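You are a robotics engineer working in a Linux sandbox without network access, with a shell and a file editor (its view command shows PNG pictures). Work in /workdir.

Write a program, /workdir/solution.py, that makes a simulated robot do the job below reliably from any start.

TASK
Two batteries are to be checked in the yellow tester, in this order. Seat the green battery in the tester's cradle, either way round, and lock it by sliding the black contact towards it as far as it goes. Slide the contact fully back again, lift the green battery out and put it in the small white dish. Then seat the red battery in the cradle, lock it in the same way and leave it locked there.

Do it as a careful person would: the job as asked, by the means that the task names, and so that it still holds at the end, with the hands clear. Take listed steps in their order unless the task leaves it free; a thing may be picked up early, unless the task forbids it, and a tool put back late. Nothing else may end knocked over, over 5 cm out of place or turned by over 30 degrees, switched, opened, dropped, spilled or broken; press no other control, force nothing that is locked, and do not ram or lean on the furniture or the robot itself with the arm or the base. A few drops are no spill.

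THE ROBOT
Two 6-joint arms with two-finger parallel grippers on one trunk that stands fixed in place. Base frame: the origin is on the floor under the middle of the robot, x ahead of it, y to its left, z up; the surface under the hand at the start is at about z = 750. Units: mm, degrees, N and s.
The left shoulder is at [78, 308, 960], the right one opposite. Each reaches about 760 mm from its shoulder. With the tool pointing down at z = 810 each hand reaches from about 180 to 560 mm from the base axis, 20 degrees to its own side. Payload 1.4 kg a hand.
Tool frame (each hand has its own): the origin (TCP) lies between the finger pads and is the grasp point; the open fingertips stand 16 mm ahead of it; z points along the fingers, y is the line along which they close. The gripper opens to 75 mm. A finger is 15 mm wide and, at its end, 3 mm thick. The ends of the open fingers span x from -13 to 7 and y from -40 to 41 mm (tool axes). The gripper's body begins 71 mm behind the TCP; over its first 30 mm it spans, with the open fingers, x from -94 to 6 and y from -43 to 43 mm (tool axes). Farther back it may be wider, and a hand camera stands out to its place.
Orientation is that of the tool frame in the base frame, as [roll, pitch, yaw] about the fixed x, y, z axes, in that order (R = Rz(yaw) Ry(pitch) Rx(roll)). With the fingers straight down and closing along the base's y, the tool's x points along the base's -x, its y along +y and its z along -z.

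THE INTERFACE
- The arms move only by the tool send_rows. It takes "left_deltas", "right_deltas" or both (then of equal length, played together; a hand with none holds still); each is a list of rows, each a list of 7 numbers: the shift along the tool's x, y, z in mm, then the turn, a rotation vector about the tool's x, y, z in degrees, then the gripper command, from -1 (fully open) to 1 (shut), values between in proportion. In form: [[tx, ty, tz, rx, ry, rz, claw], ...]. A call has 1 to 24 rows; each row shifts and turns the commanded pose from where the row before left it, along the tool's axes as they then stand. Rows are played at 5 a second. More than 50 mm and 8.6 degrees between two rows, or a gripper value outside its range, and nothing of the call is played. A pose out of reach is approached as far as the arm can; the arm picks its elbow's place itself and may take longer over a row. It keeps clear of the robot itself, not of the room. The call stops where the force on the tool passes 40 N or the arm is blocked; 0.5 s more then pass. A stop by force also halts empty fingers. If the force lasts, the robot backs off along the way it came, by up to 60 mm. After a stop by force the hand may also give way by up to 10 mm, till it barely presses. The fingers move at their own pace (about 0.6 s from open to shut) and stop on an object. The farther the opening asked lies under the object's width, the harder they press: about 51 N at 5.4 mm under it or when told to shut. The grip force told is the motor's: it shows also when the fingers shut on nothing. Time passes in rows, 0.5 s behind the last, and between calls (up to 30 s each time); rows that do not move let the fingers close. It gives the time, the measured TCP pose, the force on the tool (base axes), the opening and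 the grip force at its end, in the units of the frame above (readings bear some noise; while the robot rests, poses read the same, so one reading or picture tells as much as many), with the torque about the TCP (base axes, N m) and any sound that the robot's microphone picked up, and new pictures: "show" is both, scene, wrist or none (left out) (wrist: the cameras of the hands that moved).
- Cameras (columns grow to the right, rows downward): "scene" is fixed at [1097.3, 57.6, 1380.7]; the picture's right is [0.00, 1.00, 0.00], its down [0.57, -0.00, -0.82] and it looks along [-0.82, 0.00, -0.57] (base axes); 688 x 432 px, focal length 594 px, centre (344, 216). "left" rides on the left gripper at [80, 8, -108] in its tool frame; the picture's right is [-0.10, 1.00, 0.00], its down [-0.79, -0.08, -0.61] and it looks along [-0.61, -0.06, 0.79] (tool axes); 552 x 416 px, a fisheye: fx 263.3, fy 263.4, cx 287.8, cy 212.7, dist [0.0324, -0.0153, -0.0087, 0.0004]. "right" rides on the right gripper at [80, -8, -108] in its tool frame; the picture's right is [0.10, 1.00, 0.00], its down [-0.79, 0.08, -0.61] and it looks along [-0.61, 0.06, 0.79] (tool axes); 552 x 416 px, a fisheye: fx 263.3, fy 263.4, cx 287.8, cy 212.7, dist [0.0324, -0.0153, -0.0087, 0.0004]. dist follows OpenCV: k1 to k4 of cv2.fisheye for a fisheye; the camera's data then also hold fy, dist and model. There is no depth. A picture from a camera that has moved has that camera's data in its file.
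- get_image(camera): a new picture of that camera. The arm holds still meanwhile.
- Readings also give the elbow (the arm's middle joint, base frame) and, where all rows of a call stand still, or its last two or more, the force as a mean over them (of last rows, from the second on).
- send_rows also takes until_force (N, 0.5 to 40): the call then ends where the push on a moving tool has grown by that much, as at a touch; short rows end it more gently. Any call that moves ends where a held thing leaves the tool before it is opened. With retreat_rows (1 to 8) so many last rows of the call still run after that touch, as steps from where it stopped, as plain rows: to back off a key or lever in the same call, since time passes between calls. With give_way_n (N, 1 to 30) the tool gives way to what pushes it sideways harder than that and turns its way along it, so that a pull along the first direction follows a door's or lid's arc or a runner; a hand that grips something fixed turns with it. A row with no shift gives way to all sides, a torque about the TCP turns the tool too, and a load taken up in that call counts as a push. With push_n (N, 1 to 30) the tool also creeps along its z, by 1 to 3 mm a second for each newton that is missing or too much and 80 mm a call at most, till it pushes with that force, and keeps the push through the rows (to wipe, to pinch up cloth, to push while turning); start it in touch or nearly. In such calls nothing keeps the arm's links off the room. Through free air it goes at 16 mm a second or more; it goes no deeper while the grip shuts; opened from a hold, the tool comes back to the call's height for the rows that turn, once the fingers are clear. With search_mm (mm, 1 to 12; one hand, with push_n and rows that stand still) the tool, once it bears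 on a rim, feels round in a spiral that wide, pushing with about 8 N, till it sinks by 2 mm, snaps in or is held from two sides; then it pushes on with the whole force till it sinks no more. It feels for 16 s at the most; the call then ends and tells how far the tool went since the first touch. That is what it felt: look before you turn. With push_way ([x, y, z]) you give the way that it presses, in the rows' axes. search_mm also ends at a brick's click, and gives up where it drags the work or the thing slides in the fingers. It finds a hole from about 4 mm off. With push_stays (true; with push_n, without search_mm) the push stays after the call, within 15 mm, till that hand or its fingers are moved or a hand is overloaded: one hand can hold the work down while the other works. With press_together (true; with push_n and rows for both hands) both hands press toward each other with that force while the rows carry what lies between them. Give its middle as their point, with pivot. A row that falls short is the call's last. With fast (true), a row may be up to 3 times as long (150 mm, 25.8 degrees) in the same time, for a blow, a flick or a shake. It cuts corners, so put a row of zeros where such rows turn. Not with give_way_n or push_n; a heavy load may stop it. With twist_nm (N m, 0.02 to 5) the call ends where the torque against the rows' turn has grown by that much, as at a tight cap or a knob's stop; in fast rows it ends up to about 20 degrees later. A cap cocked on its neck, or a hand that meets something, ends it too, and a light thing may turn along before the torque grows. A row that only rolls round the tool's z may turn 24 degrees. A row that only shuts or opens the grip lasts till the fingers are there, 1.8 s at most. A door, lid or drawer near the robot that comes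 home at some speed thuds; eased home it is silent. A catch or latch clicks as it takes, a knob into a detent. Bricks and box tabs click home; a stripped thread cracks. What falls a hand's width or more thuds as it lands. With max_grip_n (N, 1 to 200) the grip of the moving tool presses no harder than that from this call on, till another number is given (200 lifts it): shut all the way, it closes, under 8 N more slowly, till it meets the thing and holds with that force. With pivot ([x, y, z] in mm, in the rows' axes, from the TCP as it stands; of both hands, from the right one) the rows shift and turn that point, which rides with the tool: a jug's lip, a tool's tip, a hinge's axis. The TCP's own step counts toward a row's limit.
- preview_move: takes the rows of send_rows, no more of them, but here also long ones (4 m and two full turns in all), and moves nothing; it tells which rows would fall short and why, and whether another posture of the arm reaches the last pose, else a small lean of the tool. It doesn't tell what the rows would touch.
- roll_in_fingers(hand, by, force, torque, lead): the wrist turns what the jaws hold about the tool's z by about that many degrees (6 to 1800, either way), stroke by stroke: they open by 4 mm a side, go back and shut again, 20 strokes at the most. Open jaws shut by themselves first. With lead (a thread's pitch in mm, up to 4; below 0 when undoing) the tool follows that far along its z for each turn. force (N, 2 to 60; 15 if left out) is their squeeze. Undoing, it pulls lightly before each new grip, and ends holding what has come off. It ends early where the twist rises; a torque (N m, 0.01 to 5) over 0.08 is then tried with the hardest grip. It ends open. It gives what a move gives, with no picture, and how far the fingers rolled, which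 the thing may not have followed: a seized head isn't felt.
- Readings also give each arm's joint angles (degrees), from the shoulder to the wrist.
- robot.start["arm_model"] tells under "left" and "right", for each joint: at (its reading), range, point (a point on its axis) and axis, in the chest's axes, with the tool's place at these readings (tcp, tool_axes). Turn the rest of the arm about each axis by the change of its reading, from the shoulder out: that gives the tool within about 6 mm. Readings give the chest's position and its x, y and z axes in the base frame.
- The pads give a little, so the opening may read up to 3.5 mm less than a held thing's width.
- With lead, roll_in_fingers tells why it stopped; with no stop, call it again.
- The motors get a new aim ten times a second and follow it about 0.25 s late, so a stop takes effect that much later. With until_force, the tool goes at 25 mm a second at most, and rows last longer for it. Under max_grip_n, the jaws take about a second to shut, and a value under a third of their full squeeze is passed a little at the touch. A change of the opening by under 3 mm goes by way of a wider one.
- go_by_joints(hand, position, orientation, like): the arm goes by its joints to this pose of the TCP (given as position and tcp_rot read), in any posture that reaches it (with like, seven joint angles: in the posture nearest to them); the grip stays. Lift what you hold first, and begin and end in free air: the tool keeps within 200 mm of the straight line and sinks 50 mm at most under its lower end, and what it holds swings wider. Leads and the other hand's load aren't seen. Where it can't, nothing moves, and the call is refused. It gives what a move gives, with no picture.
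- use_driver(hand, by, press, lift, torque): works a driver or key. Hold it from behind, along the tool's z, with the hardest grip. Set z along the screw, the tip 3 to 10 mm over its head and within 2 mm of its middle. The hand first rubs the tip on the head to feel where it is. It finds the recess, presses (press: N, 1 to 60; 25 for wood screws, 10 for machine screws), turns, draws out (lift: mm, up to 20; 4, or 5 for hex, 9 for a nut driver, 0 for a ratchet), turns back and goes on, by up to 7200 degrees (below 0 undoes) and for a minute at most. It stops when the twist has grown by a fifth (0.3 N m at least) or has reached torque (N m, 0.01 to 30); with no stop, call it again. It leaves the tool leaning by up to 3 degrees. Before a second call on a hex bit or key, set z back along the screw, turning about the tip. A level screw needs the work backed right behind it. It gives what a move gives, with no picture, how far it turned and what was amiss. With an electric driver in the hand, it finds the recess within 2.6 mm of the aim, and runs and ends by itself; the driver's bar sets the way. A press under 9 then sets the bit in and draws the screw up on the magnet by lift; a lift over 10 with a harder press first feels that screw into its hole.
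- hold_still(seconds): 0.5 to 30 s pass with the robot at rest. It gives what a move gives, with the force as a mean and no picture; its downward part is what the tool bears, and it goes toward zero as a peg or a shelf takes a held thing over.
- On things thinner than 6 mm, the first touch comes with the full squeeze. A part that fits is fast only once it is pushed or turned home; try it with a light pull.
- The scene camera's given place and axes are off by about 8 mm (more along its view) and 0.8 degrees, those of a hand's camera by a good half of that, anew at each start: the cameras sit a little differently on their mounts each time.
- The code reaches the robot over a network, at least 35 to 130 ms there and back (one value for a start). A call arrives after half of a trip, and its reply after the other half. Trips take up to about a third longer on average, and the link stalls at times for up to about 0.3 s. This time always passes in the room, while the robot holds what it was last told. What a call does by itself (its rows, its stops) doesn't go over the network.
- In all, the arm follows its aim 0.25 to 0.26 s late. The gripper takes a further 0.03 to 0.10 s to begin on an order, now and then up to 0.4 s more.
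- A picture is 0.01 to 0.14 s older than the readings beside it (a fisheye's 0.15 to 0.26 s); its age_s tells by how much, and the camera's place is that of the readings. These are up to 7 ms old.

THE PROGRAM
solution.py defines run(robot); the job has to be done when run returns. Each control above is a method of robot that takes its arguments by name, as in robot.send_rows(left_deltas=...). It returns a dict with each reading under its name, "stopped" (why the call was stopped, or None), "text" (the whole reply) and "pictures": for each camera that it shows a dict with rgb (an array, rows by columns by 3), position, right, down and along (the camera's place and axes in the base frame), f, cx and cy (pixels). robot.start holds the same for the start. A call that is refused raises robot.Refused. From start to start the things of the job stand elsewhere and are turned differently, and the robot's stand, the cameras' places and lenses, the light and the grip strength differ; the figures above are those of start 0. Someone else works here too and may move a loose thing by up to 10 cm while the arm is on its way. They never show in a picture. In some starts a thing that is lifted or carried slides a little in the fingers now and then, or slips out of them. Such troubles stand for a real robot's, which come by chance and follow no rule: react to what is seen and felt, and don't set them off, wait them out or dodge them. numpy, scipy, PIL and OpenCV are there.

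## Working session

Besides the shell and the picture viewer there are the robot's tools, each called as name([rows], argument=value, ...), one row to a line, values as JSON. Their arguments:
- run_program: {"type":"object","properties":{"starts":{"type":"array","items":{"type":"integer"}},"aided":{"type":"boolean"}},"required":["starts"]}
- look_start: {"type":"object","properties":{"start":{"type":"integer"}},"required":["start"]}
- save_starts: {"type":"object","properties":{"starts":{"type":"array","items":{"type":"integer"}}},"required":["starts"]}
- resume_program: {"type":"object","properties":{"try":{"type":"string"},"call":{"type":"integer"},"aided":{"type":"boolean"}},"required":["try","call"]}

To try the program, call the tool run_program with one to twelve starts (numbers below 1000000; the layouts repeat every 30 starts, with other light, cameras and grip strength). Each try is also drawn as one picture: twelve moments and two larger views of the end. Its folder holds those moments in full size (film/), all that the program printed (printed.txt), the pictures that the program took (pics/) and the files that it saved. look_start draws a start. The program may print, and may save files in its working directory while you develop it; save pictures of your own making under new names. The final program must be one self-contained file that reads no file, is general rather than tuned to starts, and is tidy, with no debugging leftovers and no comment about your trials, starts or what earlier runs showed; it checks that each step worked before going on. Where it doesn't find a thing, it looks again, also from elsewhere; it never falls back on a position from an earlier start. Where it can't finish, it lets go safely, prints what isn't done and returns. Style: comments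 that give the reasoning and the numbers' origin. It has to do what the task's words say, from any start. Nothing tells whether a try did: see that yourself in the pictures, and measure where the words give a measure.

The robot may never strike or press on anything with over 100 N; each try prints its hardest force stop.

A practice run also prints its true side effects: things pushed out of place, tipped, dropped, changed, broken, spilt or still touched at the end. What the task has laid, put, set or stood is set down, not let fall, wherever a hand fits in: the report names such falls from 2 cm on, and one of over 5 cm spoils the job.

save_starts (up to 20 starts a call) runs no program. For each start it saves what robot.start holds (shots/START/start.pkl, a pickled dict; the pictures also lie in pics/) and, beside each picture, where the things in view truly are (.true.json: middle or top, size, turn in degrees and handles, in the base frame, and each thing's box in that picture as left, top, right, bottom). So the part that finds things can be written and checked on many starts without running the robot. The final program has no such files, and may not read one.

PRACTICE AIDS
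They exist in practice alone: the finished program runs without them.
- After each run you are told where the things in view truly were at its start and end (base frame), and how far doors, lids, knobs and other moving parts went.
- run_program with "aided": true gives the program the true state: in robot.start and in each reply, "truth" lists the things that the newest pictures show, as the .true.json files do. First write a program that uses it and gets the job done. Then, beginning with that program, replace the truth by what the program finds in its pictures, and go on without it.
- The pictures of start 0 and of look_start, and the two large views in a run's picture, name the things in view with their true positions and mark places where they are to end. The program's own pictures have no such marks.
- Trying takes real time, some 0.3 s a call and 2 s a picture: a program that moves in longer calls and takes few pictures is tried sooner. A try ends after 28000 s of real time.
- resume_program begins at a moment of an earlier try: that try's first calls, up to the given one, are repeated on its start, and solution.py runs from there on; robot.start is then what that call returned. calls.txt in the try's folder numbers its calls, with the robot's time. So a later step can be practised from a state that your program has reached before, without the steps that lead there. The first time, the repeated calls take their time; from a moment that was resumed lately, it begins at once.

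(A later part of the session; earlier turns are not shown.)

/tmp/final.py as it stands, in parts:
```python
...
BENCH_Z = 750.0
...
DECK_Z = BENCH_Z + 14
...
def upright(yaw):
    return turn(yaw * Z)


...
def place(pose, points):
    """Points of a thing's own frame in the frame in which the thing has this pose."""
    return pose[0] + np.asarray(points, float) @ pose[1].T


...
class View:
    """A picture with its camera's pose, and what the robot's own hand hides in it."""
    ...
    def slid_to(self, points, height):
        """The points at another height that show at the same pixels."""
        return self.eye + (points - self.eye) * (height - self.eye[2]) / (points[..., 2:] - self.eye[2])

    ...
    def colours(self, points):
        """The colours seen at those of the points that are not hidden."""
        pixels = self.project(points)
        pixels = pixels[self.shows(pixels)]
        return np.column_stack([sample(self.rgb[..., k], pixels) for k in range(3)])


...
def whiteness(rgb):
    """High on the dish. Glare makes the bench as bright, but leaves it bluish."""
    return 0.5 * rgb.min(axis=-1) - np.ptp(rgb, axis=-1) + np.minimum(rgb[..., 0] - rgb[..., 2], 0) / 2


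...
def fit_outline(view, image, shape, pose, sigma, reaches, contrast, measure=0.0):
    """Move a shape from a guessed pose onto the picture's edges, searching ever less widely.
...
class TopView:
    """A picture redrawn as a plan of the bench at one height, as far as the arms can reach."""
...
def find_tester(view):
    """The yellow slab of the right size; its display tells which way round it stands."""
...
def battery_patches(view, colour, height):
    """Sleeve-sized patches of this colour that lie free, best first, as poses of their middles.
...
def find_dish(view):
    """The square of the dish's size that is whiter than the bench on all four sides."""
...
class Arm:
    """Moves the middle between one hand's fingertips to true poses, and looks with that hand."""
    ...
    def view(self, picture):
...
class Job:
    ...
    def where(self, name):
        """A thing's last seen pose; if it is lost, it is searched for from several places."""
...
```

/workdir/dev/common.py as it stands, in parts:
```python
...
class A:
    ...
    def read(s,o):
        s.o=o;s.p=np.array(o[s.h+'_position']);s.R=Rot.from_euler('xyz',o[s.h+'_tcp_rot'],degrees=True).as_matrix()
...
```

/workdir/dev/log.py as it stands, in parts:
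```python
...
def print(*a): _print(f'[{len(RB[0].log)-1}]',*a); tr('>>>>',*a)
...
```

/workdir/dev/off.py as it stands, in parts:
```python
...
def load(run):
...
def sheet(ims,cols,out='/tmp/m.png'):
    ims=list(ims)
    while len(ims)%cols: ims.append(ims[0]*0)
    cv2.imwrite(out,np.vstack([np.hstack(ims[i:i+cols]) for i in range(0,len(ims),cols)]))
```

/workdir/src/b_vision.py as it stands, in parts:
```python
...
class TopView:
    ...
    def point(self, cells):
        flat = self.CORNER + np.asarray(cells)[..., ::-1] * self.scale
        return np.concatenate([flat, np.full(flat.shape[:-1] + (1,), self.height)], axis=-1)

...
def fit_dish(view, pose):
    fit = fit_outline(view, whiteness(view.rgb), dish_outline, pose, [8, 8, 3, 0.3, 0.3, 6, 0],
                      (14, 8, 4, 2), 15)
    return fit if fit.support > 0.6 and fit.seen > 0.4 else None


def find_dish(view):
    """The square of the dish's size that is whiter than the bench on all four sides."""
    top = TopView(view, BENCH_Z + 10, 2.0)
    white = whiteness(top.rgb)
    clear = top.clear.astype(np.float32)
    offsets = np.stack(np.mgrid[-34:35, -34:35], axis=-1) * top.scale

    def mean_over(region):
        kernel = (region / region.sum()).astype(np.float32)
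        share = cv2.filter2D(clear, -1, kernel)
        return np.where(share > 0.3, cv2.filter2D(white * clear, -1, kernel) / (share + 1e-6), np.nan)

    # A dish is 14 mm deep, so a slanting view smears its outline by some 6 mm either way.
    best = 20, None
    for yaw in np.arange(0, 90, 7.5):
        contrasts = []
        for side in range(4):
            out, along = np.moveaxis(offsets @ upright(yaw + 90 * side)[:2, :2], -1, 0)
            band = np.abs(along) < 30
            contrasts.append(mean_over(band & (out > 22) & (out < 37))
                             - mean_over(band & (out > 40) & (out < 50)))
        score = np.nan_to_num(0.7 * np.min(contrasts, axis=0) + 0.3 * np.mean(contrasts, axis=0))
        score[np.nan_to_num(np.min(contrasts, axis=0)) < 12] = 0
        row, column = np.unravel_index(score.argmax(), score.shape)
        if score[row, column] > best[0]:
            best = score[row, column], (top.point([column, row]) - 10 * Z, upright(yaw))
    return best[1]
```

View /workdir/runs/012_start65/film.png

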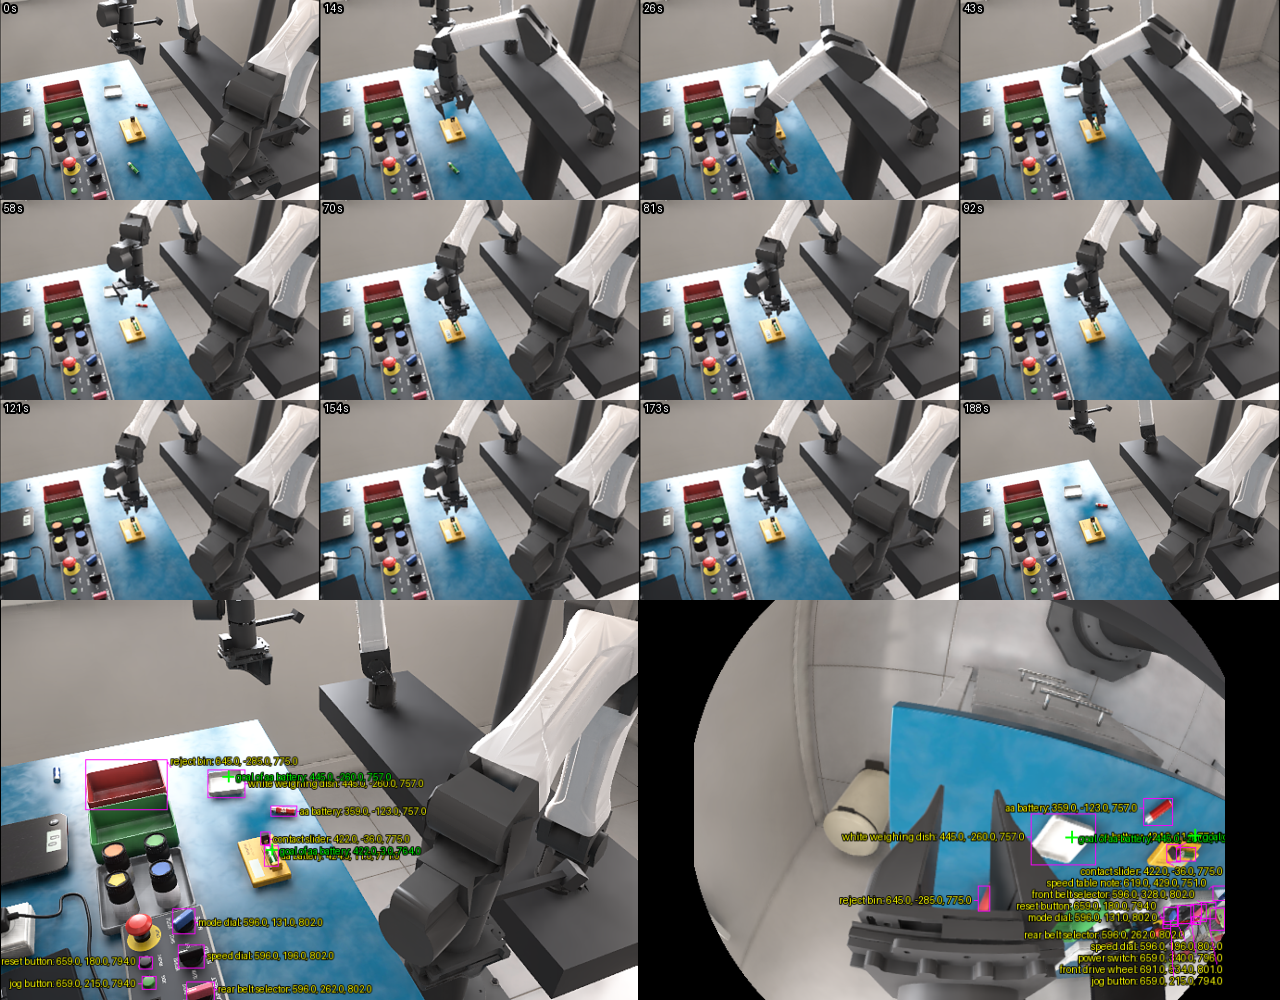

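```bash
cd /workdir; cat dev/off.py; cat > dev/t_d1.py <<'E'
exec(open('dev/off.py').read())
L=pickle.load(open('runs/012_start65/log.pkl','rb'))
v=View(L[0][2]['pictures']['scene'])
top=TopView(v,BENCH_Z+10,1.0)
im=top.rgb.clip(0,255).astype(np.uint8)
w=np.clip(whiteness(top.rgb)+128,0,255).astype(np.uint8)
a=cv2.resize(L[0][2]['pictures']['scene']['rgb'],(1200,753))
cv2.imwrite('/tmp/a.png',np.vstack([a,im,np.dstack([w]*3)])[...,::-1])
E
python dev/t_d1.py
```

```text
import sys,pickle,types
exec(open('src/a_head.py').read()+open('src/b_vision.py').read()+open('src/c_arm.py').read())
np.set_printoptions(precision=1,suppress=True,linewidth=220)
def load(run):
    log=pickle.load(open(f'runs/{run}/log.pkl','rb'));rb=types.SimpleNamespace(start=log[0][2])
    arms={s:Arm(rb,s) for s in ('left','right')}
    def at(k):
        (side,pic),=log[k][2]['pictures'].items();a=arms[side]
        j=k
        while side+'_position' not in log[j][2]: j-=1
        a.note(log[j][2]);return a,pic
    return log,arms,at
def crop(v,pic,centre,r=50,s=4,marks=(),img=None):
    c=v.project(centre);x0,y0=int(c[0]-r),int(c[1]-r)
    src=pic['rgb'][...,::-1] if img is None else np.repeat(np.clip(img,0,255).astype(np.uint8)[...,None],3,2)
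    M=np.array([[s,0,-s*x0],[0,s,-s*y0]],float)
    im=cv2.warpAffine(np.ascontiguousarray(src),M,(2*r*s,2*r*s),flags=cv2.INTER_CUBIC)
    for pts,col in marks:
        for p in v.project(pts): cv2.circle(im,tuple(np.round((p-[x0,y0])*s).astype(int)),1,col,-1)
    return im
def sheet(ims,cols,out='/tmp/m.png'):
    ims=list(ims)
    while len(ims)%cols: ims.append(ims[0]*0)
    cv2.imwrite(out,np.vstack([np.hstack(ims[i:i+cols]) for i in range(0,len(ims),cols)]))
```

View /tmp/a.png

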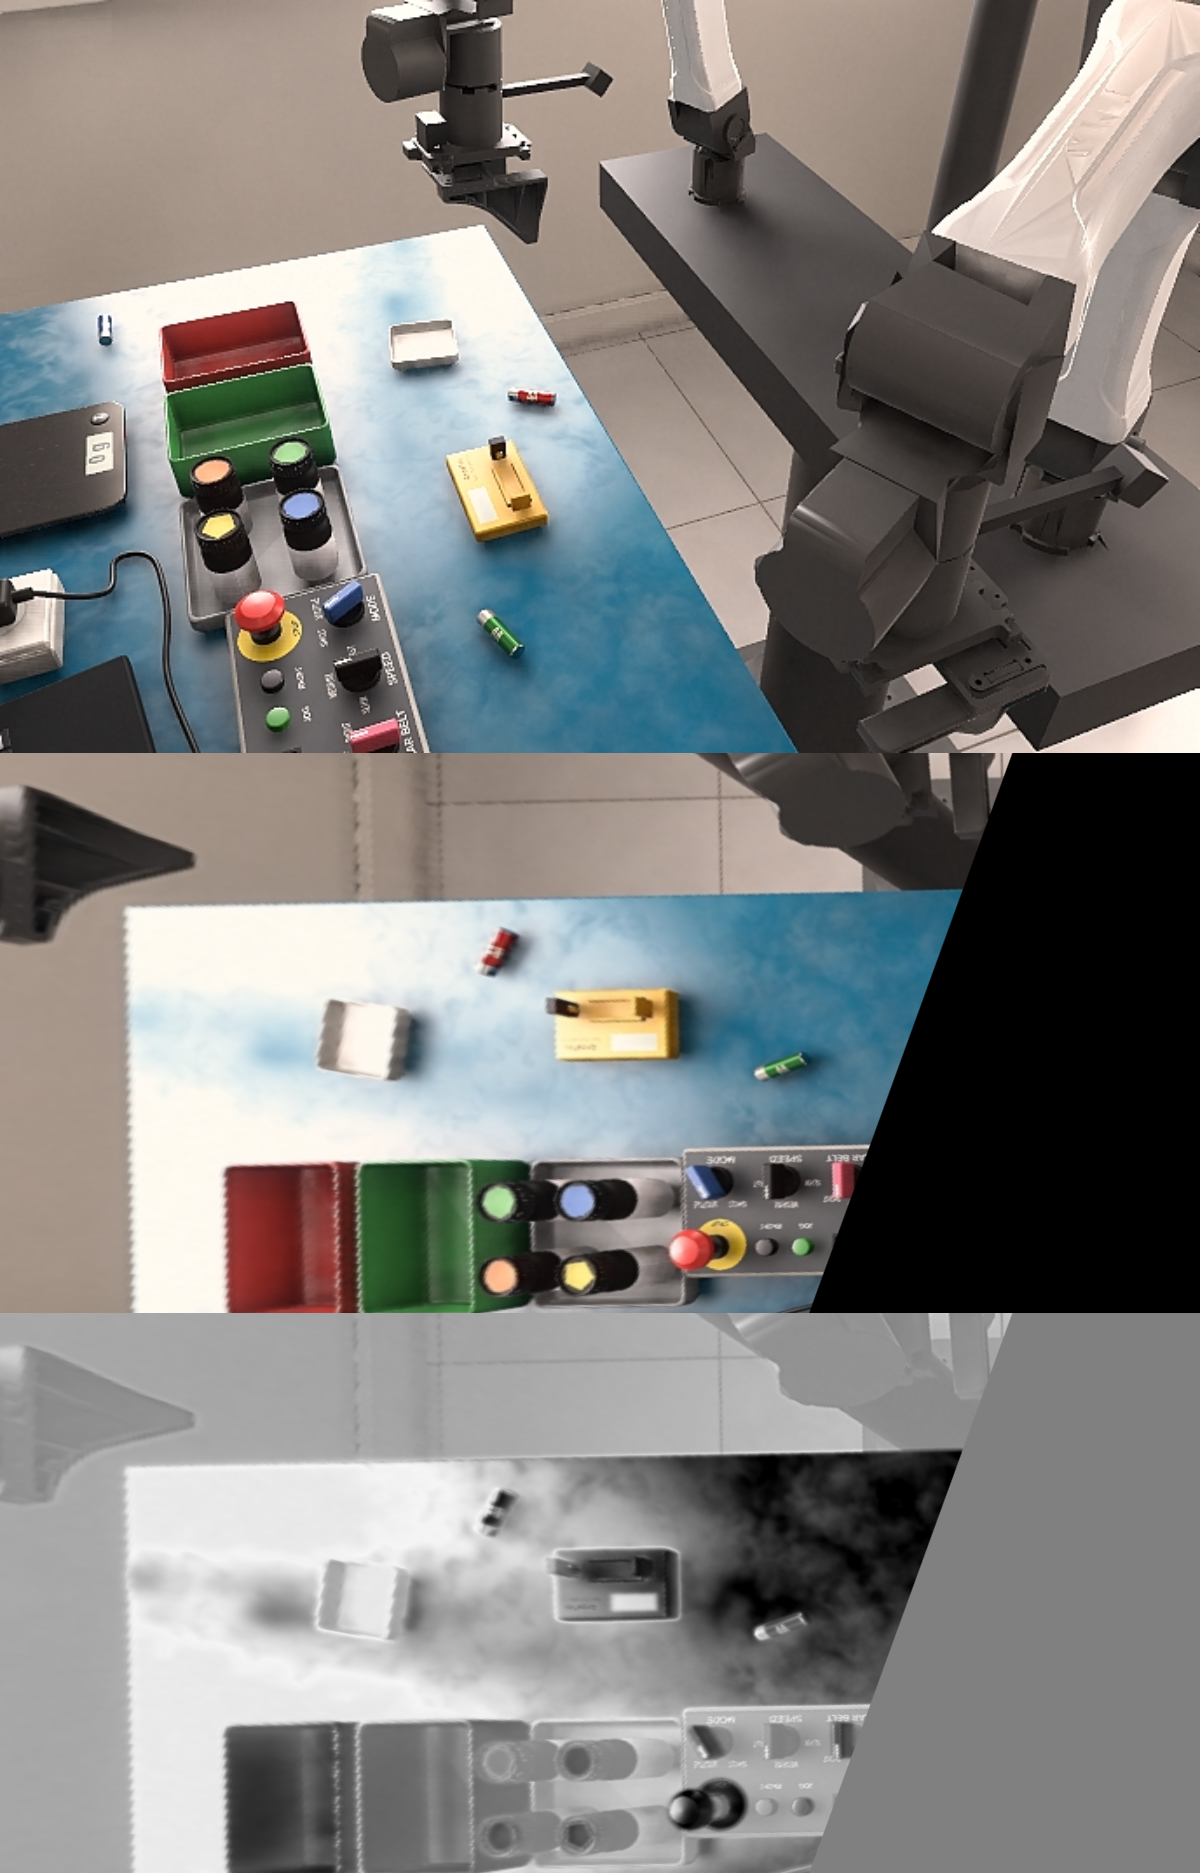

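save_starts(starts=[200,201,202,203,204,205,206,207,208,209,210,211,212,213,214,215,216,217,218,219])

```text
shots/200: start.pkl, pics/000_scene.true.json, pics/000_right.true.json, pics/000_left.true.json
shots/201: start.pkl, pics/000_scene.true.json, pics/000_right.true.json, pics/000_left.true.json
shots/202: start.pkl, pics/000_scene.true.json, pics/000_right.true.json, pics/000_left.true.json
shots/203: start.pkl, pics/000_scene.true.json, pics/000_right.true.json, pics/000_left.true.json
shots/204: start.pkl, pics/000_scene.true.json, pics/000_right.true.json, pics/000_left.true.json
shots/205: start.pkl, pics/000_scene.true.json, pics/000_right.true.json, pics/000_left.true.json
shots/206: start.pkl, pics/000_scene.true.json, pics/000_right.true.json, pics/000_left.true.json
shots/207: start.pkl, pics/000_scene.true.json, pics/000_right.true.json, pics/000_left.true.json
shots/208: start.pkl, pics/000_scene.true.json, pics/000_right.true.json, pics/000_left.true.json
shots/209: start.pkl, pics/000_scene.true.json, pics/000_right.true.json, pics/000_left.true.json
shots/210: start.pkl, pics/000_scene.true.json, pics/000_right.true.json, pics/000_left.true.json
shots/211: start.pkl, pics/000_scene.true.json, pics/000_right.true.json, pics/000_left.true.json
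shots/212: start.pkl, pics/000_scene.true.json, pics/000_right.true.json, pics/000_left.true.json
shots/213: start.pkl, pics/000_scene.true.json, pics/000_right.true.json, pics/000_left.true.json
shots/214: start.pkl, pics/000_scene.true.json, pics/000_right.true.json, pics/000_left.true.json
shots/215: start.pkl, pics/000_scene.true.json, pics/000_right.true.json, pics/000_left.true.json
shots/216: start.pkl, pics/000_scene.true.json, pics/000_right.true.json, pics/000_left.true.json
shots/217: start.pkl, pics/000_scene.true.json, pics/000_right.true.json, pics/000_left.true.json
shots/218: start.pkl, pics/000_scene.true.json, pics/000_right.true.json, pics/000_left.true.json
shots/219: start.pkl, pics/000_scene.true.json, pics/000_right.true.json, pics/000_left.true.json
```

```bash
cd /workdir; ls shots | sort -n | tr '\n' ' '; ls runs | tail -7; nproc
```

```text
0 1 2 3 4 5 6 7 8 9 10 11 12 13 14 15 16 17 18 19 20 21 22 23 24 25 26 27 28 29 30 31 32 33 34 35 36 37 38 39 200 201 202 203 204 205 206 207 208 209 210 211 212 213 214 215 216 217 218 219 011_start24
012_start107
012_start41
012_start50
012_start65
012_start78
012_start92
2
```

save_starts(starts=[220,221,222,223,224,225,226,227,228,229,230,231,232,233,234,235,236,237,238,239])

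```text
shots/220: start.pkl, pics/000_scene.true.json, pics/000_right.true.json, pics/000_left.true.json
shots/221: start.pkl, pics/000_scene.true.json, pics/000_right.true.json, pics/000_left.true.json
shots/222: start.pkl, pics/000_scene.true.json, pics/000_right.true.json, pics/000_left.true.json
shots/223: start.pkl, pics/000_scene.true.json, pics/000_right.true.json, pics/000_left.true.json
shots/224: start.pkl, pics/000_scene.true.json, pics/000_right.true.json, pics/000_left.true.json
shots/225: start.pkl, pics/000_scene.true.json, pics/000_right.true.json, pics/000_left.true.json
shots/226: start.pkl, pics/000_scene.true.json, pics/000_right.true.json, pics/000_left.true.json
shots/227: start.pkl, pics/000_scene.true.json, pics/000_right.true.json, pics/000_left.true.json
shots/228: start.pkl, pics/000_scene.true.json, pics/000_right.true.json, pics/000_left.true.json
shots/229: start.pkl, pics/000_scene.true.json, pics/000_right.true.json, pics/000_left.true.json
shots/230: start.pkl, pics/000_scene.true.json, pics/000_right.true.json, pics/000_left.true.json
shots/231: start.pkl, pics/000_scene.true.json, pics/000_right.true.json, pics/000_left.true.json
shots/232: start.pkl, pics/000_scene.true.json, pics/000_right.true.json, pics/000_left.true.json
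shots/233: start.pkl, pics/000_scene.true.json, pics/000_right.true.json, pics/000_left.true.json
shots/234: start.pkl, pics/000_scene.true.json, pics/000_right.true.json, pics/000_left.true.json
shots/235: start.pkl, pics/000_scene.true.json, pics/000_right.true.json, pics/000_left.true.json
shots/236: start.pkl, pics/000_scene.true.json, pics/000_right.true.json, pics/000_left.true.json
shots/237: start.pkl, pics/000_scene.true.json, pics/000_right.true.json, pics/000_left.true.json
shots/238: start.pkl, pics/000_scene.true.json, pics/000_right.true.json, pics/000_left.true.json
shots/239: start.pkl, pics/000_scene.true.json, pics/000_right.true.json, pics/000_left.true.json
```

save_starts(starts=[240,241,242,243,244,245,246,247,248,249,250,251,252,253,254,255,256,257,258,259])

```text
shots/240: start.pkl, pics/000_scene.true.json, pics/000_right.true.json, pics/000_left.true.json
shots/241: start.pkl, pics/000_scene.true.json, pics/000_right.true.json, pics/000_left.true.json
shots/242: start.pkl, pics/000_scene.true.json, pics/000_right.true.json, pics/000_left.true.json
shots/243: start.pkl, pics/000_scene.true.json, pics/000_right.true.json, pics/000_left.true.json
shots/244: start.pkl, pics/000_scene.true.json, pics/000_right.true.json, pics/000_left.true.json
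shots/245: start.pkl, pics/000_scene.true.json, pics/000_right.true.json, pics/000_left.true.json
shots/246: start.pkl, pics/000_scene.true.json, pics/000_right.true.json, pics/000_left.true.json
shots/247: start.pkl, pics/000_scene.true.json, pics/000_right.true.json, pics/000_left.true.json
shots/248: start.pkl, pics/000_scene.true.json, pics/000_right.true.json, pics/000_left.true.json
shots/249: start.pkl, pics/000_scene.true.json, pics/000_right.true.json, pics/000_left.true.json
shots/250: start.pkl, pics/000_scene.true.json, pics/000_right.true.json, pics/000_left.true.json
shots/251: start.pkl, pics/000_scene.true.json, pics/000_right.true.json, pics/000_left.true.json
shots/252: start.pkl, pics/000_scene.true.json, pics/000_right.true.json, pics/000_left.true.json
shots/253: start.pkl, pics/000_scene.true.json, pics/000_right.true.json, pics/000_left.true.json
shots/254: start.pkl, pics/000_scene.true.json, pics/000_right.true.json, pics/000_left.true.json
shots/255: start.pkl, pics/000_scene.true.json, pics/000_right.true.json, pics/000_left.true.json
shots/256: start.pkl, pics/000_scene.true.json, pics/000_right.true.json, pics/000_left.true.json
shots/257: start.pkl, pics/000_scene.true.json, pics/000_right.true.json, pics/000_left.true.json
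shots/258: start.pkl, pics/000_scene.true.json, pics/000_right.true.json, pics/000_left.true.json
shots/259: start.pkl, pics/000_scene.true.json, pics/000_right.true.json, pics/000_left.true.json
```

save_starts(starts=[260,261,262,263,264,265,266,267,268,269,270,271,272,273,274,275,276,277,278,279])

```text
shots/260: start.pkl, pics/000_scene.true.json, pics/000_right.true.json, pics/000_left.true.json
shots/261: start.pkl, pics/000_scene.true.json, pics/000_right.true.json, pics/000_left.true.json
shots/262: start.pkl, pics/000_scene.true.json, pics/000_right.true.json, pics/000_left.true.json
shots/263: start.pkl, pics/000_scene.true.json, pics/000_right.true.json, pics/000_left.true.json
shots/264: start.pkl, pics/000_scene.true.json, pics/000_right.true.json, pics/000_left.true.json
shots/265: start.pkl, pics/000_scene.true.json, pics/000_right.true.json, pics/000_left.true.json
shots/266: start.pkl, pics/000_scene.true.json, pics/000_right.true.json, pics/000_left.true.json
shots/267: start.pkl, pics/000_scene.true.json, pics/000_right.true.json, pics/000_left.true.json
shots/268: start.pkl, pics/000_scene.true.json, pics/000_right.true.json, pics/000_left.true.json
shots/269: start.pkl, pics/000_scene.true.json, pics/000_right.true.json, pics/000_left.true.json
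shots/270: start.pkl, pics/000_scene.true.json, pics/000_right.true.json, pics/000_left.true.json
shots/271: start.pkl, pics/000_scene.true.json, pics/000_right.true.json, pics/000_left.true.json
shots/272: start.pkl, pics/000_scene.true.json, pics/000_right.true.json, pics/000_left.true.json
shots/273: start.pkl, pics/000_scene.true.json, pics/000_right.true.json, pics/000_left.true.json
shots/274: start.pkl, pics/000_scene.true.json, pics/000_right.true.json, pics/000_left.true.json
shots/275: start.pkl, pics/000_scene.true.json, pics/000_right.true.json, pics/000_left.true.json
shots/276: start.pkl, pics/000_scene.true.json, pics/000_right.true.json, pics/000_left.true.json
shots/277: start.pkl, pics/000_scene.true.json, pics/000_right.true.json, pics/000_left.true.json
shots/278: start.pkl, pics/000_scene.true.json, pics/000_right.true.json, pics/000_left.true.json
shots/279: start.pkl, pics/000_scene.true.json, pics/000_right.true.json, pics/000_left.true.json
```

save_starts(starts=[280,281,282,283,284,285,286,287,288,289,290,291,292,293,294,295,296,297,298,65])

```text
shots/280: start.pkl, pics/000_scene.true.json, pics/000_right.true.json, pics/000_left.true.json
shots/281: start.pkl, pics/000_scene.true.json, pics/000_right.true.json, pics/000_left.true.json
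shots/282: start.pkl, pics/000_scene.true.json, pics/000_right.true.json, pics/000_left.true.json
shots/283: start.pkl, pics/000_scene.true.json, pics/000_right.true.json, pics/000_left.true.json
shots/284: start.pkl, pics/000_scene.true.json, pics/000_right.true.json, pics/000_left.true.json
shots/285: start.pkl, pics/000_scene.true.json, pics/000_right.true.json, pics/000_left.true.json
shots/286: start.pkl, pics/000_scene.true.json, pics/000_right.true.json, pics/000_left.true.json
shots/287: start.pkl, pics/000_scene.true.json, pics/000_right.true.json, pics/000_left.true.json
shots/288: start.pkl, pics/000_scene.true.json, pics/000_right.true.json, pics/000_left.true.json
shots/289: start.pkl, pics/000_scene.true.json, pics/000_right.true.json, pics/000_left.true.json
shots/290: start.pkl, pics/000_scene.true.json, pics/000_right.true.json, pics/000_left.true.json
shots/291: start.pkl, pics/000_scene.true.json, pics/000_right.true.json, pics/000_left.true.json
shots/292: start.pkl, pics/000_scene.true.json, pics/000_right.true.json, pics/000_left.true.json
shots/293: start.pkl, pics/000_scene.true.json, pics/000_right.true.json, pics/000_left.true.json
shots/294: start.pkl, pics/000_scene.true.json, pics/000_right.true.json, pics/000_left.true.json
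shots/295: start.pkl, pics/000_scene.true.json, pics/000_right.true.json, pics/000_left.true.json
shots/296: start.pkl, pics/000_scene.true.json, pics/000_right.true.json, pics/000_left.true.json
shots/297: start.pkl, pics/000_scene.true.json, pics/000_right.true.json, pics/000_left.true.json
shots/298: start.pkl, pics/000_scene.true.json, pics/000_right.true.json, pics/000_left.true.json
shots/65: start.pkl, pics/000_scene.true.json, pics/000_right.true.json, pics/000_left.true.json
```

```bash
cd /workdir; python - <<'E'
import json,glob
T=json.load(open('shots/65/pics/000_scene.true.json'))
T=T if isinstance(T,list) else T.get('things',T)
for t in T[:6]: print(t)
E
cat > dev/data.py <<'E'
exec(open('dev/off.py').read())
import json,glob,os
SHOTS=sorted(int(d) for d in os.listdir('shots') if os.path.exists(f'shots/{d}/start.pkl'))
def things(n):
    out=[]
    for f in glob.glob(f'shots/{n}/pics/*.true.json'):
        T=json.load(open(f));out+=T if isinstance(T,list) else T.get('things',T)
    return out
_lay={}
def truth(n):
    k=n%30
    if k not in _lay:
        T=[t for m in SHOTS if m%30==k for t in things(m)]
        c=lambda t:np.array(t.get('centre',t.get('top')),float)
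        cr=c(next(t for t in T if t['name']=='tester cradle'))
        bs=[c(t) for t in T if t['name']=='aa battery' and c(t)[0]<cr[0]+141]
        _lay[k]=dict(tester=cr,dish=c(next(t for t in T if 'dish' in t['name'])),green=max(bs,key=lambda b:b[1]),red=min(bs,key=lambda b:b[1]))
    return _lay[k]
def start(n): return pickle.load(open(f'shots/{n}/start.pkl','rb'))
E
cat > dev/t_all.py <<'E'
exec(open('dev/data.py').read())
from multiprocessing import Pool
cam=sys.argv[1];names=sys.argv[2:]
def one(n):
    st=start(n);T=truth(n)
    if cam=='scene': v=View(st['pictures']['scene'])
    else:
        a=Arm(types.SimpleNamespace(start=st),cam);v=a.view(st['pictures'][cam])
    o={}
    for k in names:
        p=find_tester(v) if k=='tester' else find_dish(v) if k=='dish' else next(iter(battery_patches(v,k,757.25)),None)
        if k=='tester' and p: p=(v.slid_to(p.position,DECK_Z),)
        o[k]=None if p is None else (np.linalg.norm((p[0]-T[k])[:2]),p[0])
    return o
with Pool(2) as P: R=P.map(one,SHOTS)
for k in names:
    e=[(n,r[k]) for n,r in zip(SHOTS,R)]
    good=[x[0] for n,x in e if x and x[0]<60]
    print(cam,k,'ok',len(good),'of',len(e),'median',np.median(good).round(1),'max',np.max(good).round(1))
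    print('   none',[n for n,x in e if x is None][:60]);print('   wrong',[(n,x[1][:2].round()) for n,x in e if x and x[0]>=60])
E
time OMP_NUM_THREADS=1 python dev/t_all.py scene tester dish green red
```

```text
{'name': 'aa battery', 'centre': [480.0, 168.0, 757.0], 'size': [50.0, 14.0, 15.0], 'yaw': 109.0, 'tilt': 0, 'foot_top_z': [750.0, 764.0], 'box': [273, 350, 301, 378]}
{'name': 'tester cradle', 'top': [421.0, 3.0, 764.0], 'size': [64.0, 17.0], 'yaw': -90.0}
{'name': 'contact slider', 'centre': [421.0, -36.0, 775.0], 'handles': [[421.0, -36.0, 778.0]], 'moves': 'slides', 'axis': [0.0, 1.0, 0.0], 'now': 0.0, 'shut_open': [0.0, 16.0], 'box': [280, 250, 291, 264]}
{'name': 'white weighing dish', 'centre': [445.0, -260.0, 757.0], 'size': [75.0, 75.0, 14.0], 'yaw': 81.0, 'tilt': 0, 'foot_top_z': [750.0, 764.0], 'box': [223, 183, 263, 213]}
{'name': 'aa battery', 'centre': [359.0, -123.0, 757.0], 'size': [50.0, 14.0, 15.0], 'yaw': 148.0, 'tilt': 0, 'foot_top_z': [750.0, 764.0], 'box': [291, 222, 319, 233]}
{'name': 'cell tester', 'centre': [435.0, 0.0, 765.0], 'size': [115.0, 70.0, 31.0], 'yaw': -90.0, 'tilt': 0, 'foot_top_z': [750.0, 781.0], 'box': [256, 253, 314, 311]}
scene tester ok 138 of 140 median 11.2 max 32.9
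   none [210, 265]
   wrong []
scene dish ok 131 of 140 median 11.4 max 42.0
   none []
   wrong [(65, array([728.,  54.])), (210, array([450., -48.])), (215, array([272., 452.])), (251, array([664., -14.])), (256, array([486.,  32.])), (257, array([442., -40.])), (265, array([328., 248.])), (286, array([454.,  28.])), (287, array([ 728., -338.]))]
scene green ok 140 of 140 median 13.1 max 38.1
   none []
   wrong []
scene red ok 140 of 140 median 13.1 max 42.7
   none []
   wrong []
real	2m48.564s
user	5m5.632s
sys	0m6.793s
```

```bash
cd /workdir; cat > dev/t_v.py <<'E'
exec(open('dev/data.py').read())
ims=[]
for n in map(int,sys.argv[1:]):
    st=start(n);s=st['pictures']['scene']['rgb'];r=st['pictures']['right']['rgb']
    im=np.hstack([cv2.resize(s,(430,270),interpolation=cv2.INTER_AREA),cv2.resize(r,(358,270),interpolation=cv2.INTER_AREA)])[...,::-1].copy()
    cv2.putText(im,str(n),(5,20),0,0.7,(0,0,255),2);ims.append(im)
sheet(ims,2)
E
python dev/t_v.py 65 210 215 251 256 257 265 286 287 0
```

```text
(no output)
```

View /tmp/m.png

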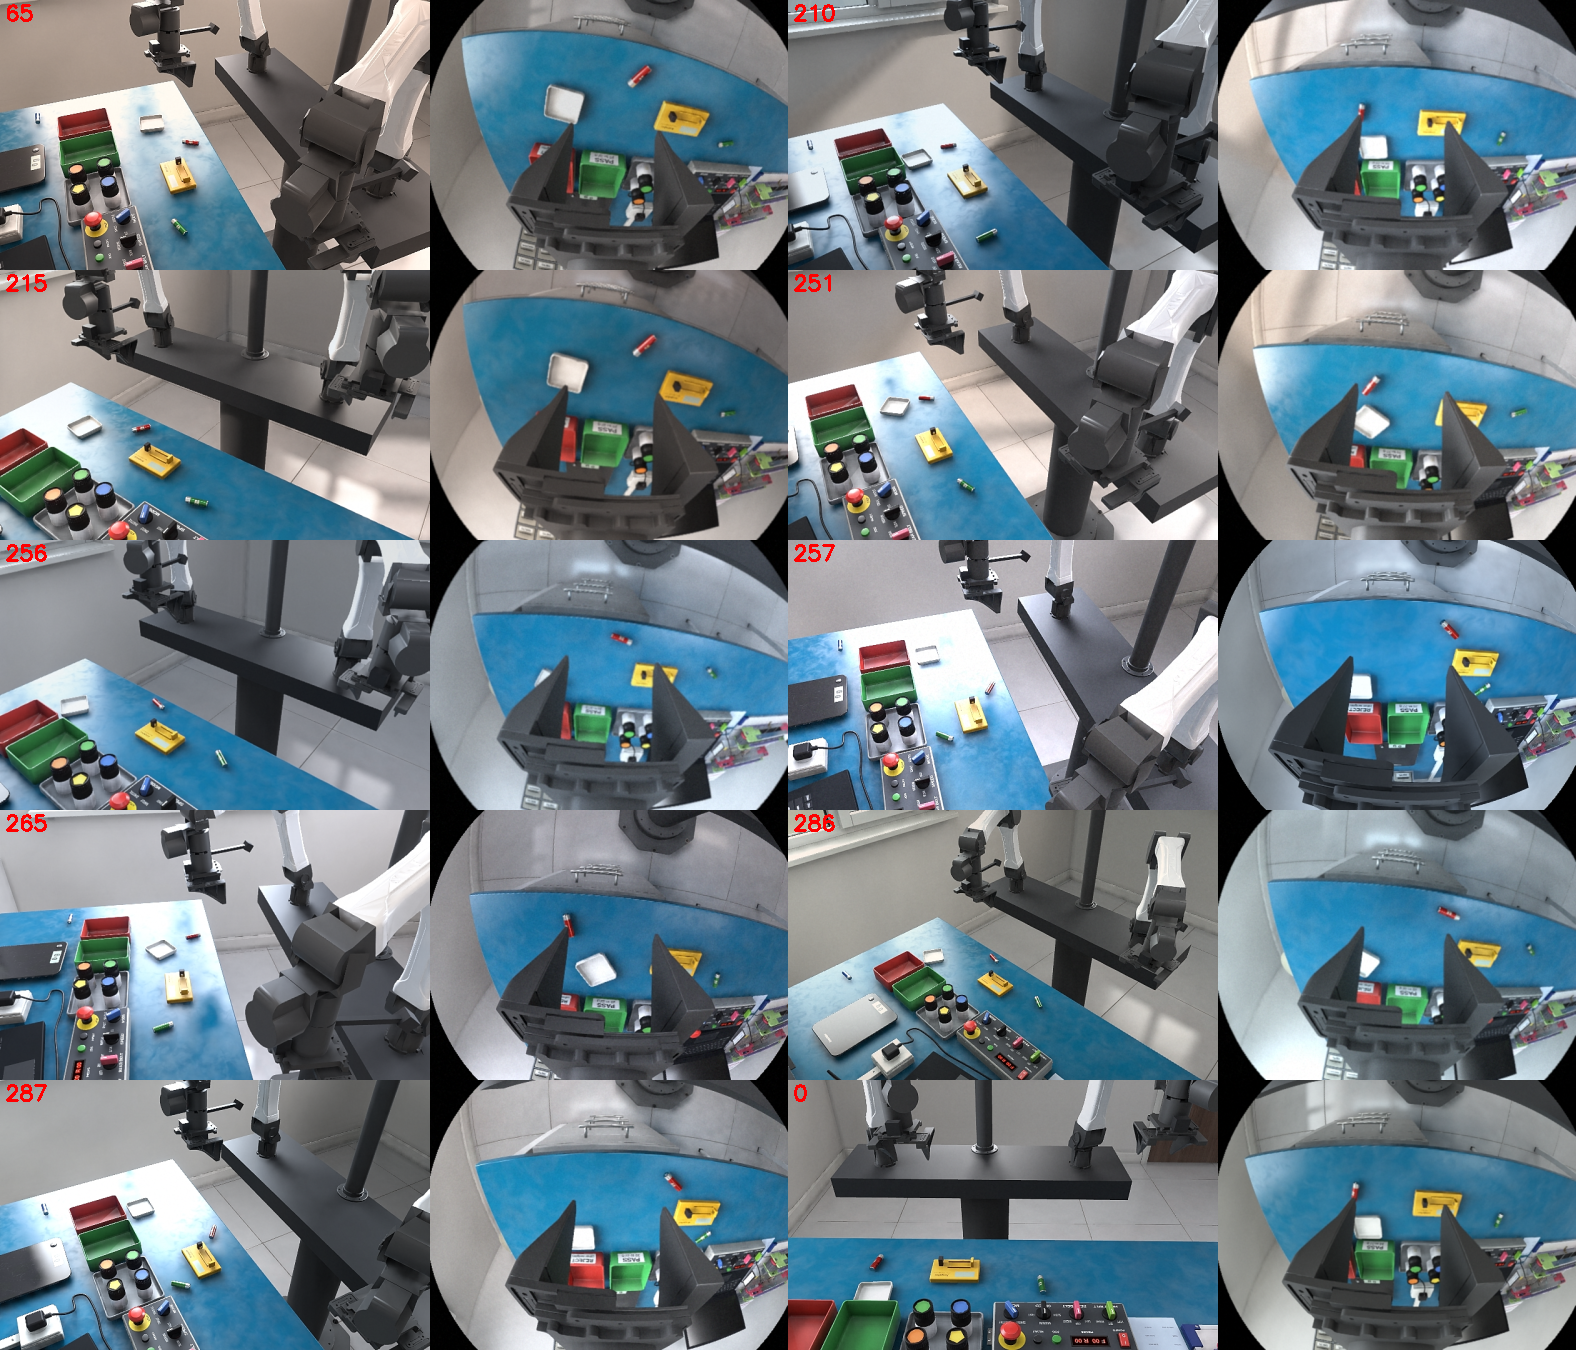

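```bash
cd /workdir; cat > dev/t_d2.py <<'E'
exec(open('dev/data.py').read())
from multiprocessing import Pool
def feats(v,p):
    g=np.arange(-26,27,4.);rgb=v.colours(place(p,[[x,y,10] for x in g for y in g]))
    if not len(rgb): return [0]*5
    f=fit_outline(v, whiteness(v.rgb), dish_outline, p, [8, 8, 3, 0.3, 0.3, 6, 0],(14, 8, 4, 2) if v.fisheye is not None else (6,4,2), 15)
    sat=np.ptp(rgb,axis=1)/(rgb.max(axis=1)+1)
    return [np.percentile(sat,75),np.percentile(rgb.min(axis=1),50),np.percentile(rgb.min(axis=1),25),f.support,len(rgb)/len(g)**2]
def one(n):
    st=start(n);T=truth(n);o=[]
    for cam in('scene','right'):
        if cam=='scene': v=View(st['pictures']['scene'])
        else:
            a=Arm(types.SimpleNamespace(start=st),cam);v=a.view(st['pictures'][cam])
        p=find_dish(v)
        o.append(None if p is None else [n,np.linalg.norm((p[0]-T['dish'])[:2]),*p[0][:2],*feats(v,p)])
    return o
with Pool(2) as P: R=P.map(one,SHOTS)
np.set_printoptions(precision=2,suppress=True)
for k,cam in enumerate(('scene','right')):
    A=np.array([r[k] for r in R if r[k]]);ok=A[:,1]<60
    print(cam,len(A),ok.sum());print(np.percentile(A[ok],[0,3,10,50,90,97,100],axis=0)[:,1:]);print(A[~ok])
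E
time OMP_NUM_THREADS=1 python dev/t_d2.py
```

```text
scene 140 131
[[   1.41  312.   -356.      0.    187.83  142.17    0.34    1.  ]
 [   2.77  323.2  -342.2     0.    195.35  169.38    0.52    1.  ]
 [   5.    410.   -268.      0.01  211.09  185.08    0.66    1.  ]
 [  11.4   472.   -220.      0.04  240.21  220.12    0.96    1.  ]
 [  25.08  524.   -148.      0.08  253.64  241.95    1.      1.  ]
 [  28.81  540.   -101.8     0.11  254.36  252.93    1.      1.  ]
 [  42.01  554.    -92.      0.15  254.61  254.23    1.      1.  ]]
[[  65.    422.71  728.     54.      0.13  116.9   103.88    0.2     1.  ]
 [ 210.    189.61  450.    -48.      0.29  177.05  124.8     0.43    1.  ]
 [ 215.    732.72  272.    452.      0.03  249.75  247.19    0.25    1.  ]
 [ 251.    286.71  664.    -14.      0.05  139.26  112.31    0.32    1.  ]
 [ 256.    323.61  486.     32.      0.73   69.87   46.44    0.73    1.  ]
 [ 257.    306.86  442.    -40.      0.36  181.52  154.51    0.27    1.  ]
 [ 265.    521.63  328.    248.      0.06  211.05  207.56    0.27    0.99]
 [ 286.    327.2   454.     28.      0.72   67.49   46.39    0.52    1.  ]
 [ 287.    217.    728.   -338.      0.13  224.29  184.49    0.18    1.  ]]
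right 140 122
[[   1.    308.   -354.      0.    158.84   48.58    0.18    0.22]
 [   2.63  312.   -303.84    0.    187.06  169.84    0.32    0.46]
 [   4.12  404.2  -270.      0.01  213.51  188.41    0.54    0.86]
 [  12.1   458.   -214.      0.04  236.26  224.13    0.98    1.  ]
 [  28.88  519.4  -134.2     0.1   253.66  249.05    1.      1.  ]
 [  41.43  552.74 -111.26    0.13  254.42  253.22    1.      1.  ]
 [  53.85  566.   -106.      0.47  254.55  254.11    1.      1.  ]]
[[   4.    266.01  554.   -600.      0.08  129.96  120.95    0.09    1.  ]
 [  12.    186.82  652.    -82.      0.2   128.46  105.86    0.62    1.  ]
 [  16.    152.43  640.   -166.      0.14  124.8    98.69    0.64    1.  ]
 [  17.    283.62  622.   -600.      0.03  101.66  100.27    0.09    1.  ]
 [  25.    208.37  728.   -188.      0.09  158.96  145.28    0.53    1.  ]
 [  34.    266.36  556.   -600.      0.05  113.51  111.2     0.07    1.  ]
 [ 204.    181.04  612.    -86.      0.11  121.47   97.94    0.34    1.  ]
 [ 206.    123.91  576.   -160.      0.26  144.41   99.46    0.43    1.  ]
 [ 226.    152.12  642.   -168.      0.15  124.8   107.89    0.64    1.  ]
 [ 227.    261.23  522.   -600.      0.06  103.43   99.72    0.07    1.  ]
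 [ 230.    156.16  580.    -96.      0.24  112.66   87.93    0.5     1.  ]
 [ 235.    208.83  728.   -186.      0.31  149.38  118.53    0.46    1.  ]
 [ 236.    123.91  576.   -160.      0.25  111.18   81.64    0.48    1.  ]
 [ 256.    146.48  630.   -166.      0.27  145.68  107.69    0.5     1.  ]
 [ 274.    342.12  728.   -600.      0.02  190.28  188.12    0.1     0.56]
 [ 285.    165.08  648.   -100.      0.15  120.4   102.99    0.71    1.  ]
 [ 286.    152.8   638.   -164.      0.24  140.    115.57    0.54    1.  ]
 [ 290.    157.81  580.    -94.      0.21  102.53   79.72    0.5     1.  ]]
real	4m53.524s
user	9m11.327s
sys	0m4.542s
```

```bash
cd /workdir; python - <<'E'
p='src/b_vision.py';s=open(p).read()
a=s.index('def find_dish(view):')
s=s[:a]+'''def find_dish(view):
    """The white square of the dish's size that is whiter than the bench on all four sides.

    Glare can hide it and mimic it, so the best square must also show the dish's outline.
    """
    top = TopView(view, BENCH_Z + 10, 2.0)
    white = whiteness(top.rgb)
    clear = top.clear.astype(np.float32)
    offsets = np.stack(np.mgrid[-34:35, -34:35], axis=-1) * top.scale

    def mean_over(region):
        kernel = (region / region.sum()).astype(np.float32)
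        share = cv2.filter2D(clear, -1, kernel)
        return np.where(share > 0.3, cv2.filter2D(white * clear, -1, kernel) / (share + 1e-6), np.nan)

    # A dish's floor has a whiteness of 70 or more, a grey tray's under 50.
    floor = mean_over(np.linalg.norm(offsets, axis=-1) < 30) > 55
    best = 20, None
    for yaw in np.arange(0, 90, 7.5):
        contrasts = []
        for side in range(4):
            # A dish is 14 mm deep, so a slanting view smears its outline by some 6 mm either way.
            out, along = np.moveaxis(offsets @ upright(yaw + 90 * side)[:2, :2], -1, 0)
            band = np.abs(along) < 30
            contrasts.append(mean_over(band & (out > 22) & (out < 37))
                             - mean_over(band & (out > 40) & (out < 50)))
        least = np.min(contrasts, axis=0)
        score = np.where(floor & (least > 12), 0.7 * least + 0.3 * np.mean(contrasts, axis=0), 0)
        row, column = np.unravel_index(score.argmax(), score.shape)
        if score[row, column] > best[0]:
            best = score[row, column], (top.point([column, row]) - 10 * Z, upright(yaw))
    return best[1] and fit_dish(view, best[1])


'''
open(p,'w').write(s)
E
cat > dev/t_all.py <<'E'
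exec(open('dev/data.py').read())
from multiprocessing import Pool
cams=sys.argv[1].split(',');names=sys.argv[2:]
def one(n):
    st=start(n);T=truth(n);o={}
    for cam in cams:
        if cam=='scene': v=View(st['pictures']['scene'])
        else:
            a=Arm(types.SimpleNamespace(start=st),cam);v=a.view(st['pictures'][cam])
        for k in names:
            p=find_tester(v) if k=='tester' else find_dish(v) if k=='dish' else next(iter(battery_patches(v,k,757.25)),None)
            if k=='tester' and p: p=(v.slid_to(p.position,DECK_Z),)
            o[cam,k]=None if p is None else (np.linalg.norm((p[0]-T[k])[:2]),p[0])
    return o
with Pool(2) as P: R=P.map(one,SHOTS)
for k in R[0]:
    e=[(n,r[k]) for n,r in zip(SHOTS,R)]
    good=[x[0] for n,x in e if x and x[0]<70] or [0]
    print(k,'ok',len(good),'of',len(e),'median',np.median(good).round(1),'max',np.max(good).round(1))
    no=[n for n,x in e if x is None]
    print('   none',len(no),no[:20]);print('   wrong',[(n,x[1][:2].round().tolist(),truth(n)[k[1]][:2].tolist()) for n,x in e if x and x[0]>=70])
for k in names: print(k,'in no view',[n for n,r in zip(SHOTS,R) if all(r[c,k] is None for c in cams)])
E
export OMP_NUM_THREADS=1 OPENCV_FOR_THREADS_NUM=1; (time python dev/t_all.py scene,right,left tester dish green red) > /tmp/all.txt 2>&1; cat /tmp/all.txt
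```

```text
('scene', 'tester') ok 138 of 140 median 11.2 max 32.9
   none 2 [210, 265]
   wrong []
('scene', 'dish') ok 125 of 140 median 12.3 max 37.4
   none 15 [26, 65, 210, 213, 215, 218, 228, 240, 245, 249, 251, 256, 257, 265, 287]
   wrong []
('scene', 'green') ok 140 of 140 median 13.1 max 38.1
   none 0 []
   wrong []
('scene', 'red') ok 140 of 140 median 13.1 max 42.7
   none 0 []
   wrong []
('right', 'tester') ok 122 of 140 median 11.4 max 56.5
   none 18 [0, 12, 15, 16, 24, 35, 205, 207, 210, 226, 251, 253, 256, 267, 283, 285, 295, 298]
   wrong []
('right', 'dish') ok 109 of 140 median 9.1 max 43.2
   none 30 [4, 12, 15, 16, 17, 25, 32, 34, 200, 204, 205, 206, 214, 225, 226, 227, 230, 234, 235, 236]
   wrong [(285, [644.0, 593.0], [519.0, -203.0])]
('right', 'green') ok 129 of 140 median 18.4 max 69.5
   none 5 [4, 12, 34, 243, 274]
   wrong [(25, [605.0, 146.0], [533.0, 93.0]), (205, [604.0, 147.0], [533.0, 93.0]), (223, [541.0, 321.0], [504.0, 254.0]), (235, [603.0, 146.0], [533.0, 93.0]), (265, [600.0, 146.0], [533.0, 93.0]), (295, [599.0, 149.0], [533.0, 93.0])]
('right', 'red') ok 138 of 140 median 9.7 max 42.5
   none 2 [210, 255]
   wrong []
('left', 'tester') ok 125 of 140 median 20.3 max 68.9
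   none 12 [4, 7, 35, 209, 211, 222, 232, 244, 251, 263, 268, 294]
   wrong [(16, [442.0, 67.0], [471.0, 3.0]), (226, [441.0, 70.0], [471.0, 3.0]), (256, [442.0, 69.0], [471.0, 3.0])]
('left', 'dish') ok 69 of 140 median 20.7 max 68.0
   none 57 [5, 6, 7, 10, 15, 16, 20, 21, 22, 23, 25, 29, 31, 34, 36, 65, 200, 201, 202, 205]
   wrong [(13, [409.0, -133.0], [482.0, -165.0]), (35, [647.0, 549.0], [445.0, -260.0]), (38, [594.0, 595.0], [448.0, -115.0]), (226, [513.0, -150.0], [546.0, -286.0]), (246, [652.0, 541.0], [420.0, -251.0]), (251, [685.0, 479.0], [531.0, -268.0]), (253, [637.0, 574.0], [482.0, -165.0]), (267, [398.0, -192.0], [481.0, -169.0]), (274, [635.0, 465.0], [508.0, -338.0]), (283, [409.0, -132.0], [482.0, -165.0]), (285, [645.0, -64.0], [519.0, -203.0]), (294, [641.0, 587.0], [486.0, -216.0]), (297, [398.0, -195.0], [481.0, -169.0]), (298, [569.0, -283.0], [508.0, -245.0])]
('left', 'green') ok 120 of 140 median 16.3 max 48.3
   none 16 [6, 12, 13, 25, 38, 205, 222, 223, 230, 248, 252, 253, 260, 282, 283, 290]
   wrong [(216, [719.0, 549.0], [497.0, 221.0]), (246, [714.0, 545.0], [497.0, 221.0]), (257, [683.0, 498.0], [520.0, 4.0]), (276, [715.0, 550.0], [497.0, 221.0])]
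('left', 'red') ok 94 of 140 median 27.6 max 65.3
   none 29 [7, 12, 21, 25, 26, 28, 33, 201, 203, 205, 208, 209, 221, 222, 228, 232, 235, 238, 247, 252]
   wrong [(10, [680.0, 496.0], [341.0, -257.0]), (13, [333.0, -11.0], [393.0, -48.0]), (16, [363.0, -29.0], [389.0, -105.0]), (29, [635.0, 501.0], [371.0, -152.0]), (207, [704.0, 467.0], [358.0, -82.0]), (211, [710.0, 509.0], [311.0, -90.0]), (223, [331.0, -8.0], [393.0, -48.0]), (226, [363.0, -25.0], [389.0, -105.0]), (248, [369.0, -97.0], [322.0, -154.0]), (250, [698.0, 497.0], [341.0, -257.0]), (253, [333.0, -11.0], [393.0, -48.0]), (256, [364.0, -27.0], [389.0, -105.0]), (267, [705.0, 461.0], [358.0, -82.0]), (268, [384.0, -370.0], [355.0, -306.0]), (277, [666.0, 506.0], [348.0, -200.0]), (283, [333.0, -8.0], [393.0, -48.0]), (286, [364.0, -32.0], [389.0, -105.0])]
tester in no view []
dish in no view [256, 287]
green in no view []
red in no view []

real	9m12.650s
user	16m3.752s
sys	0m19.274s
```

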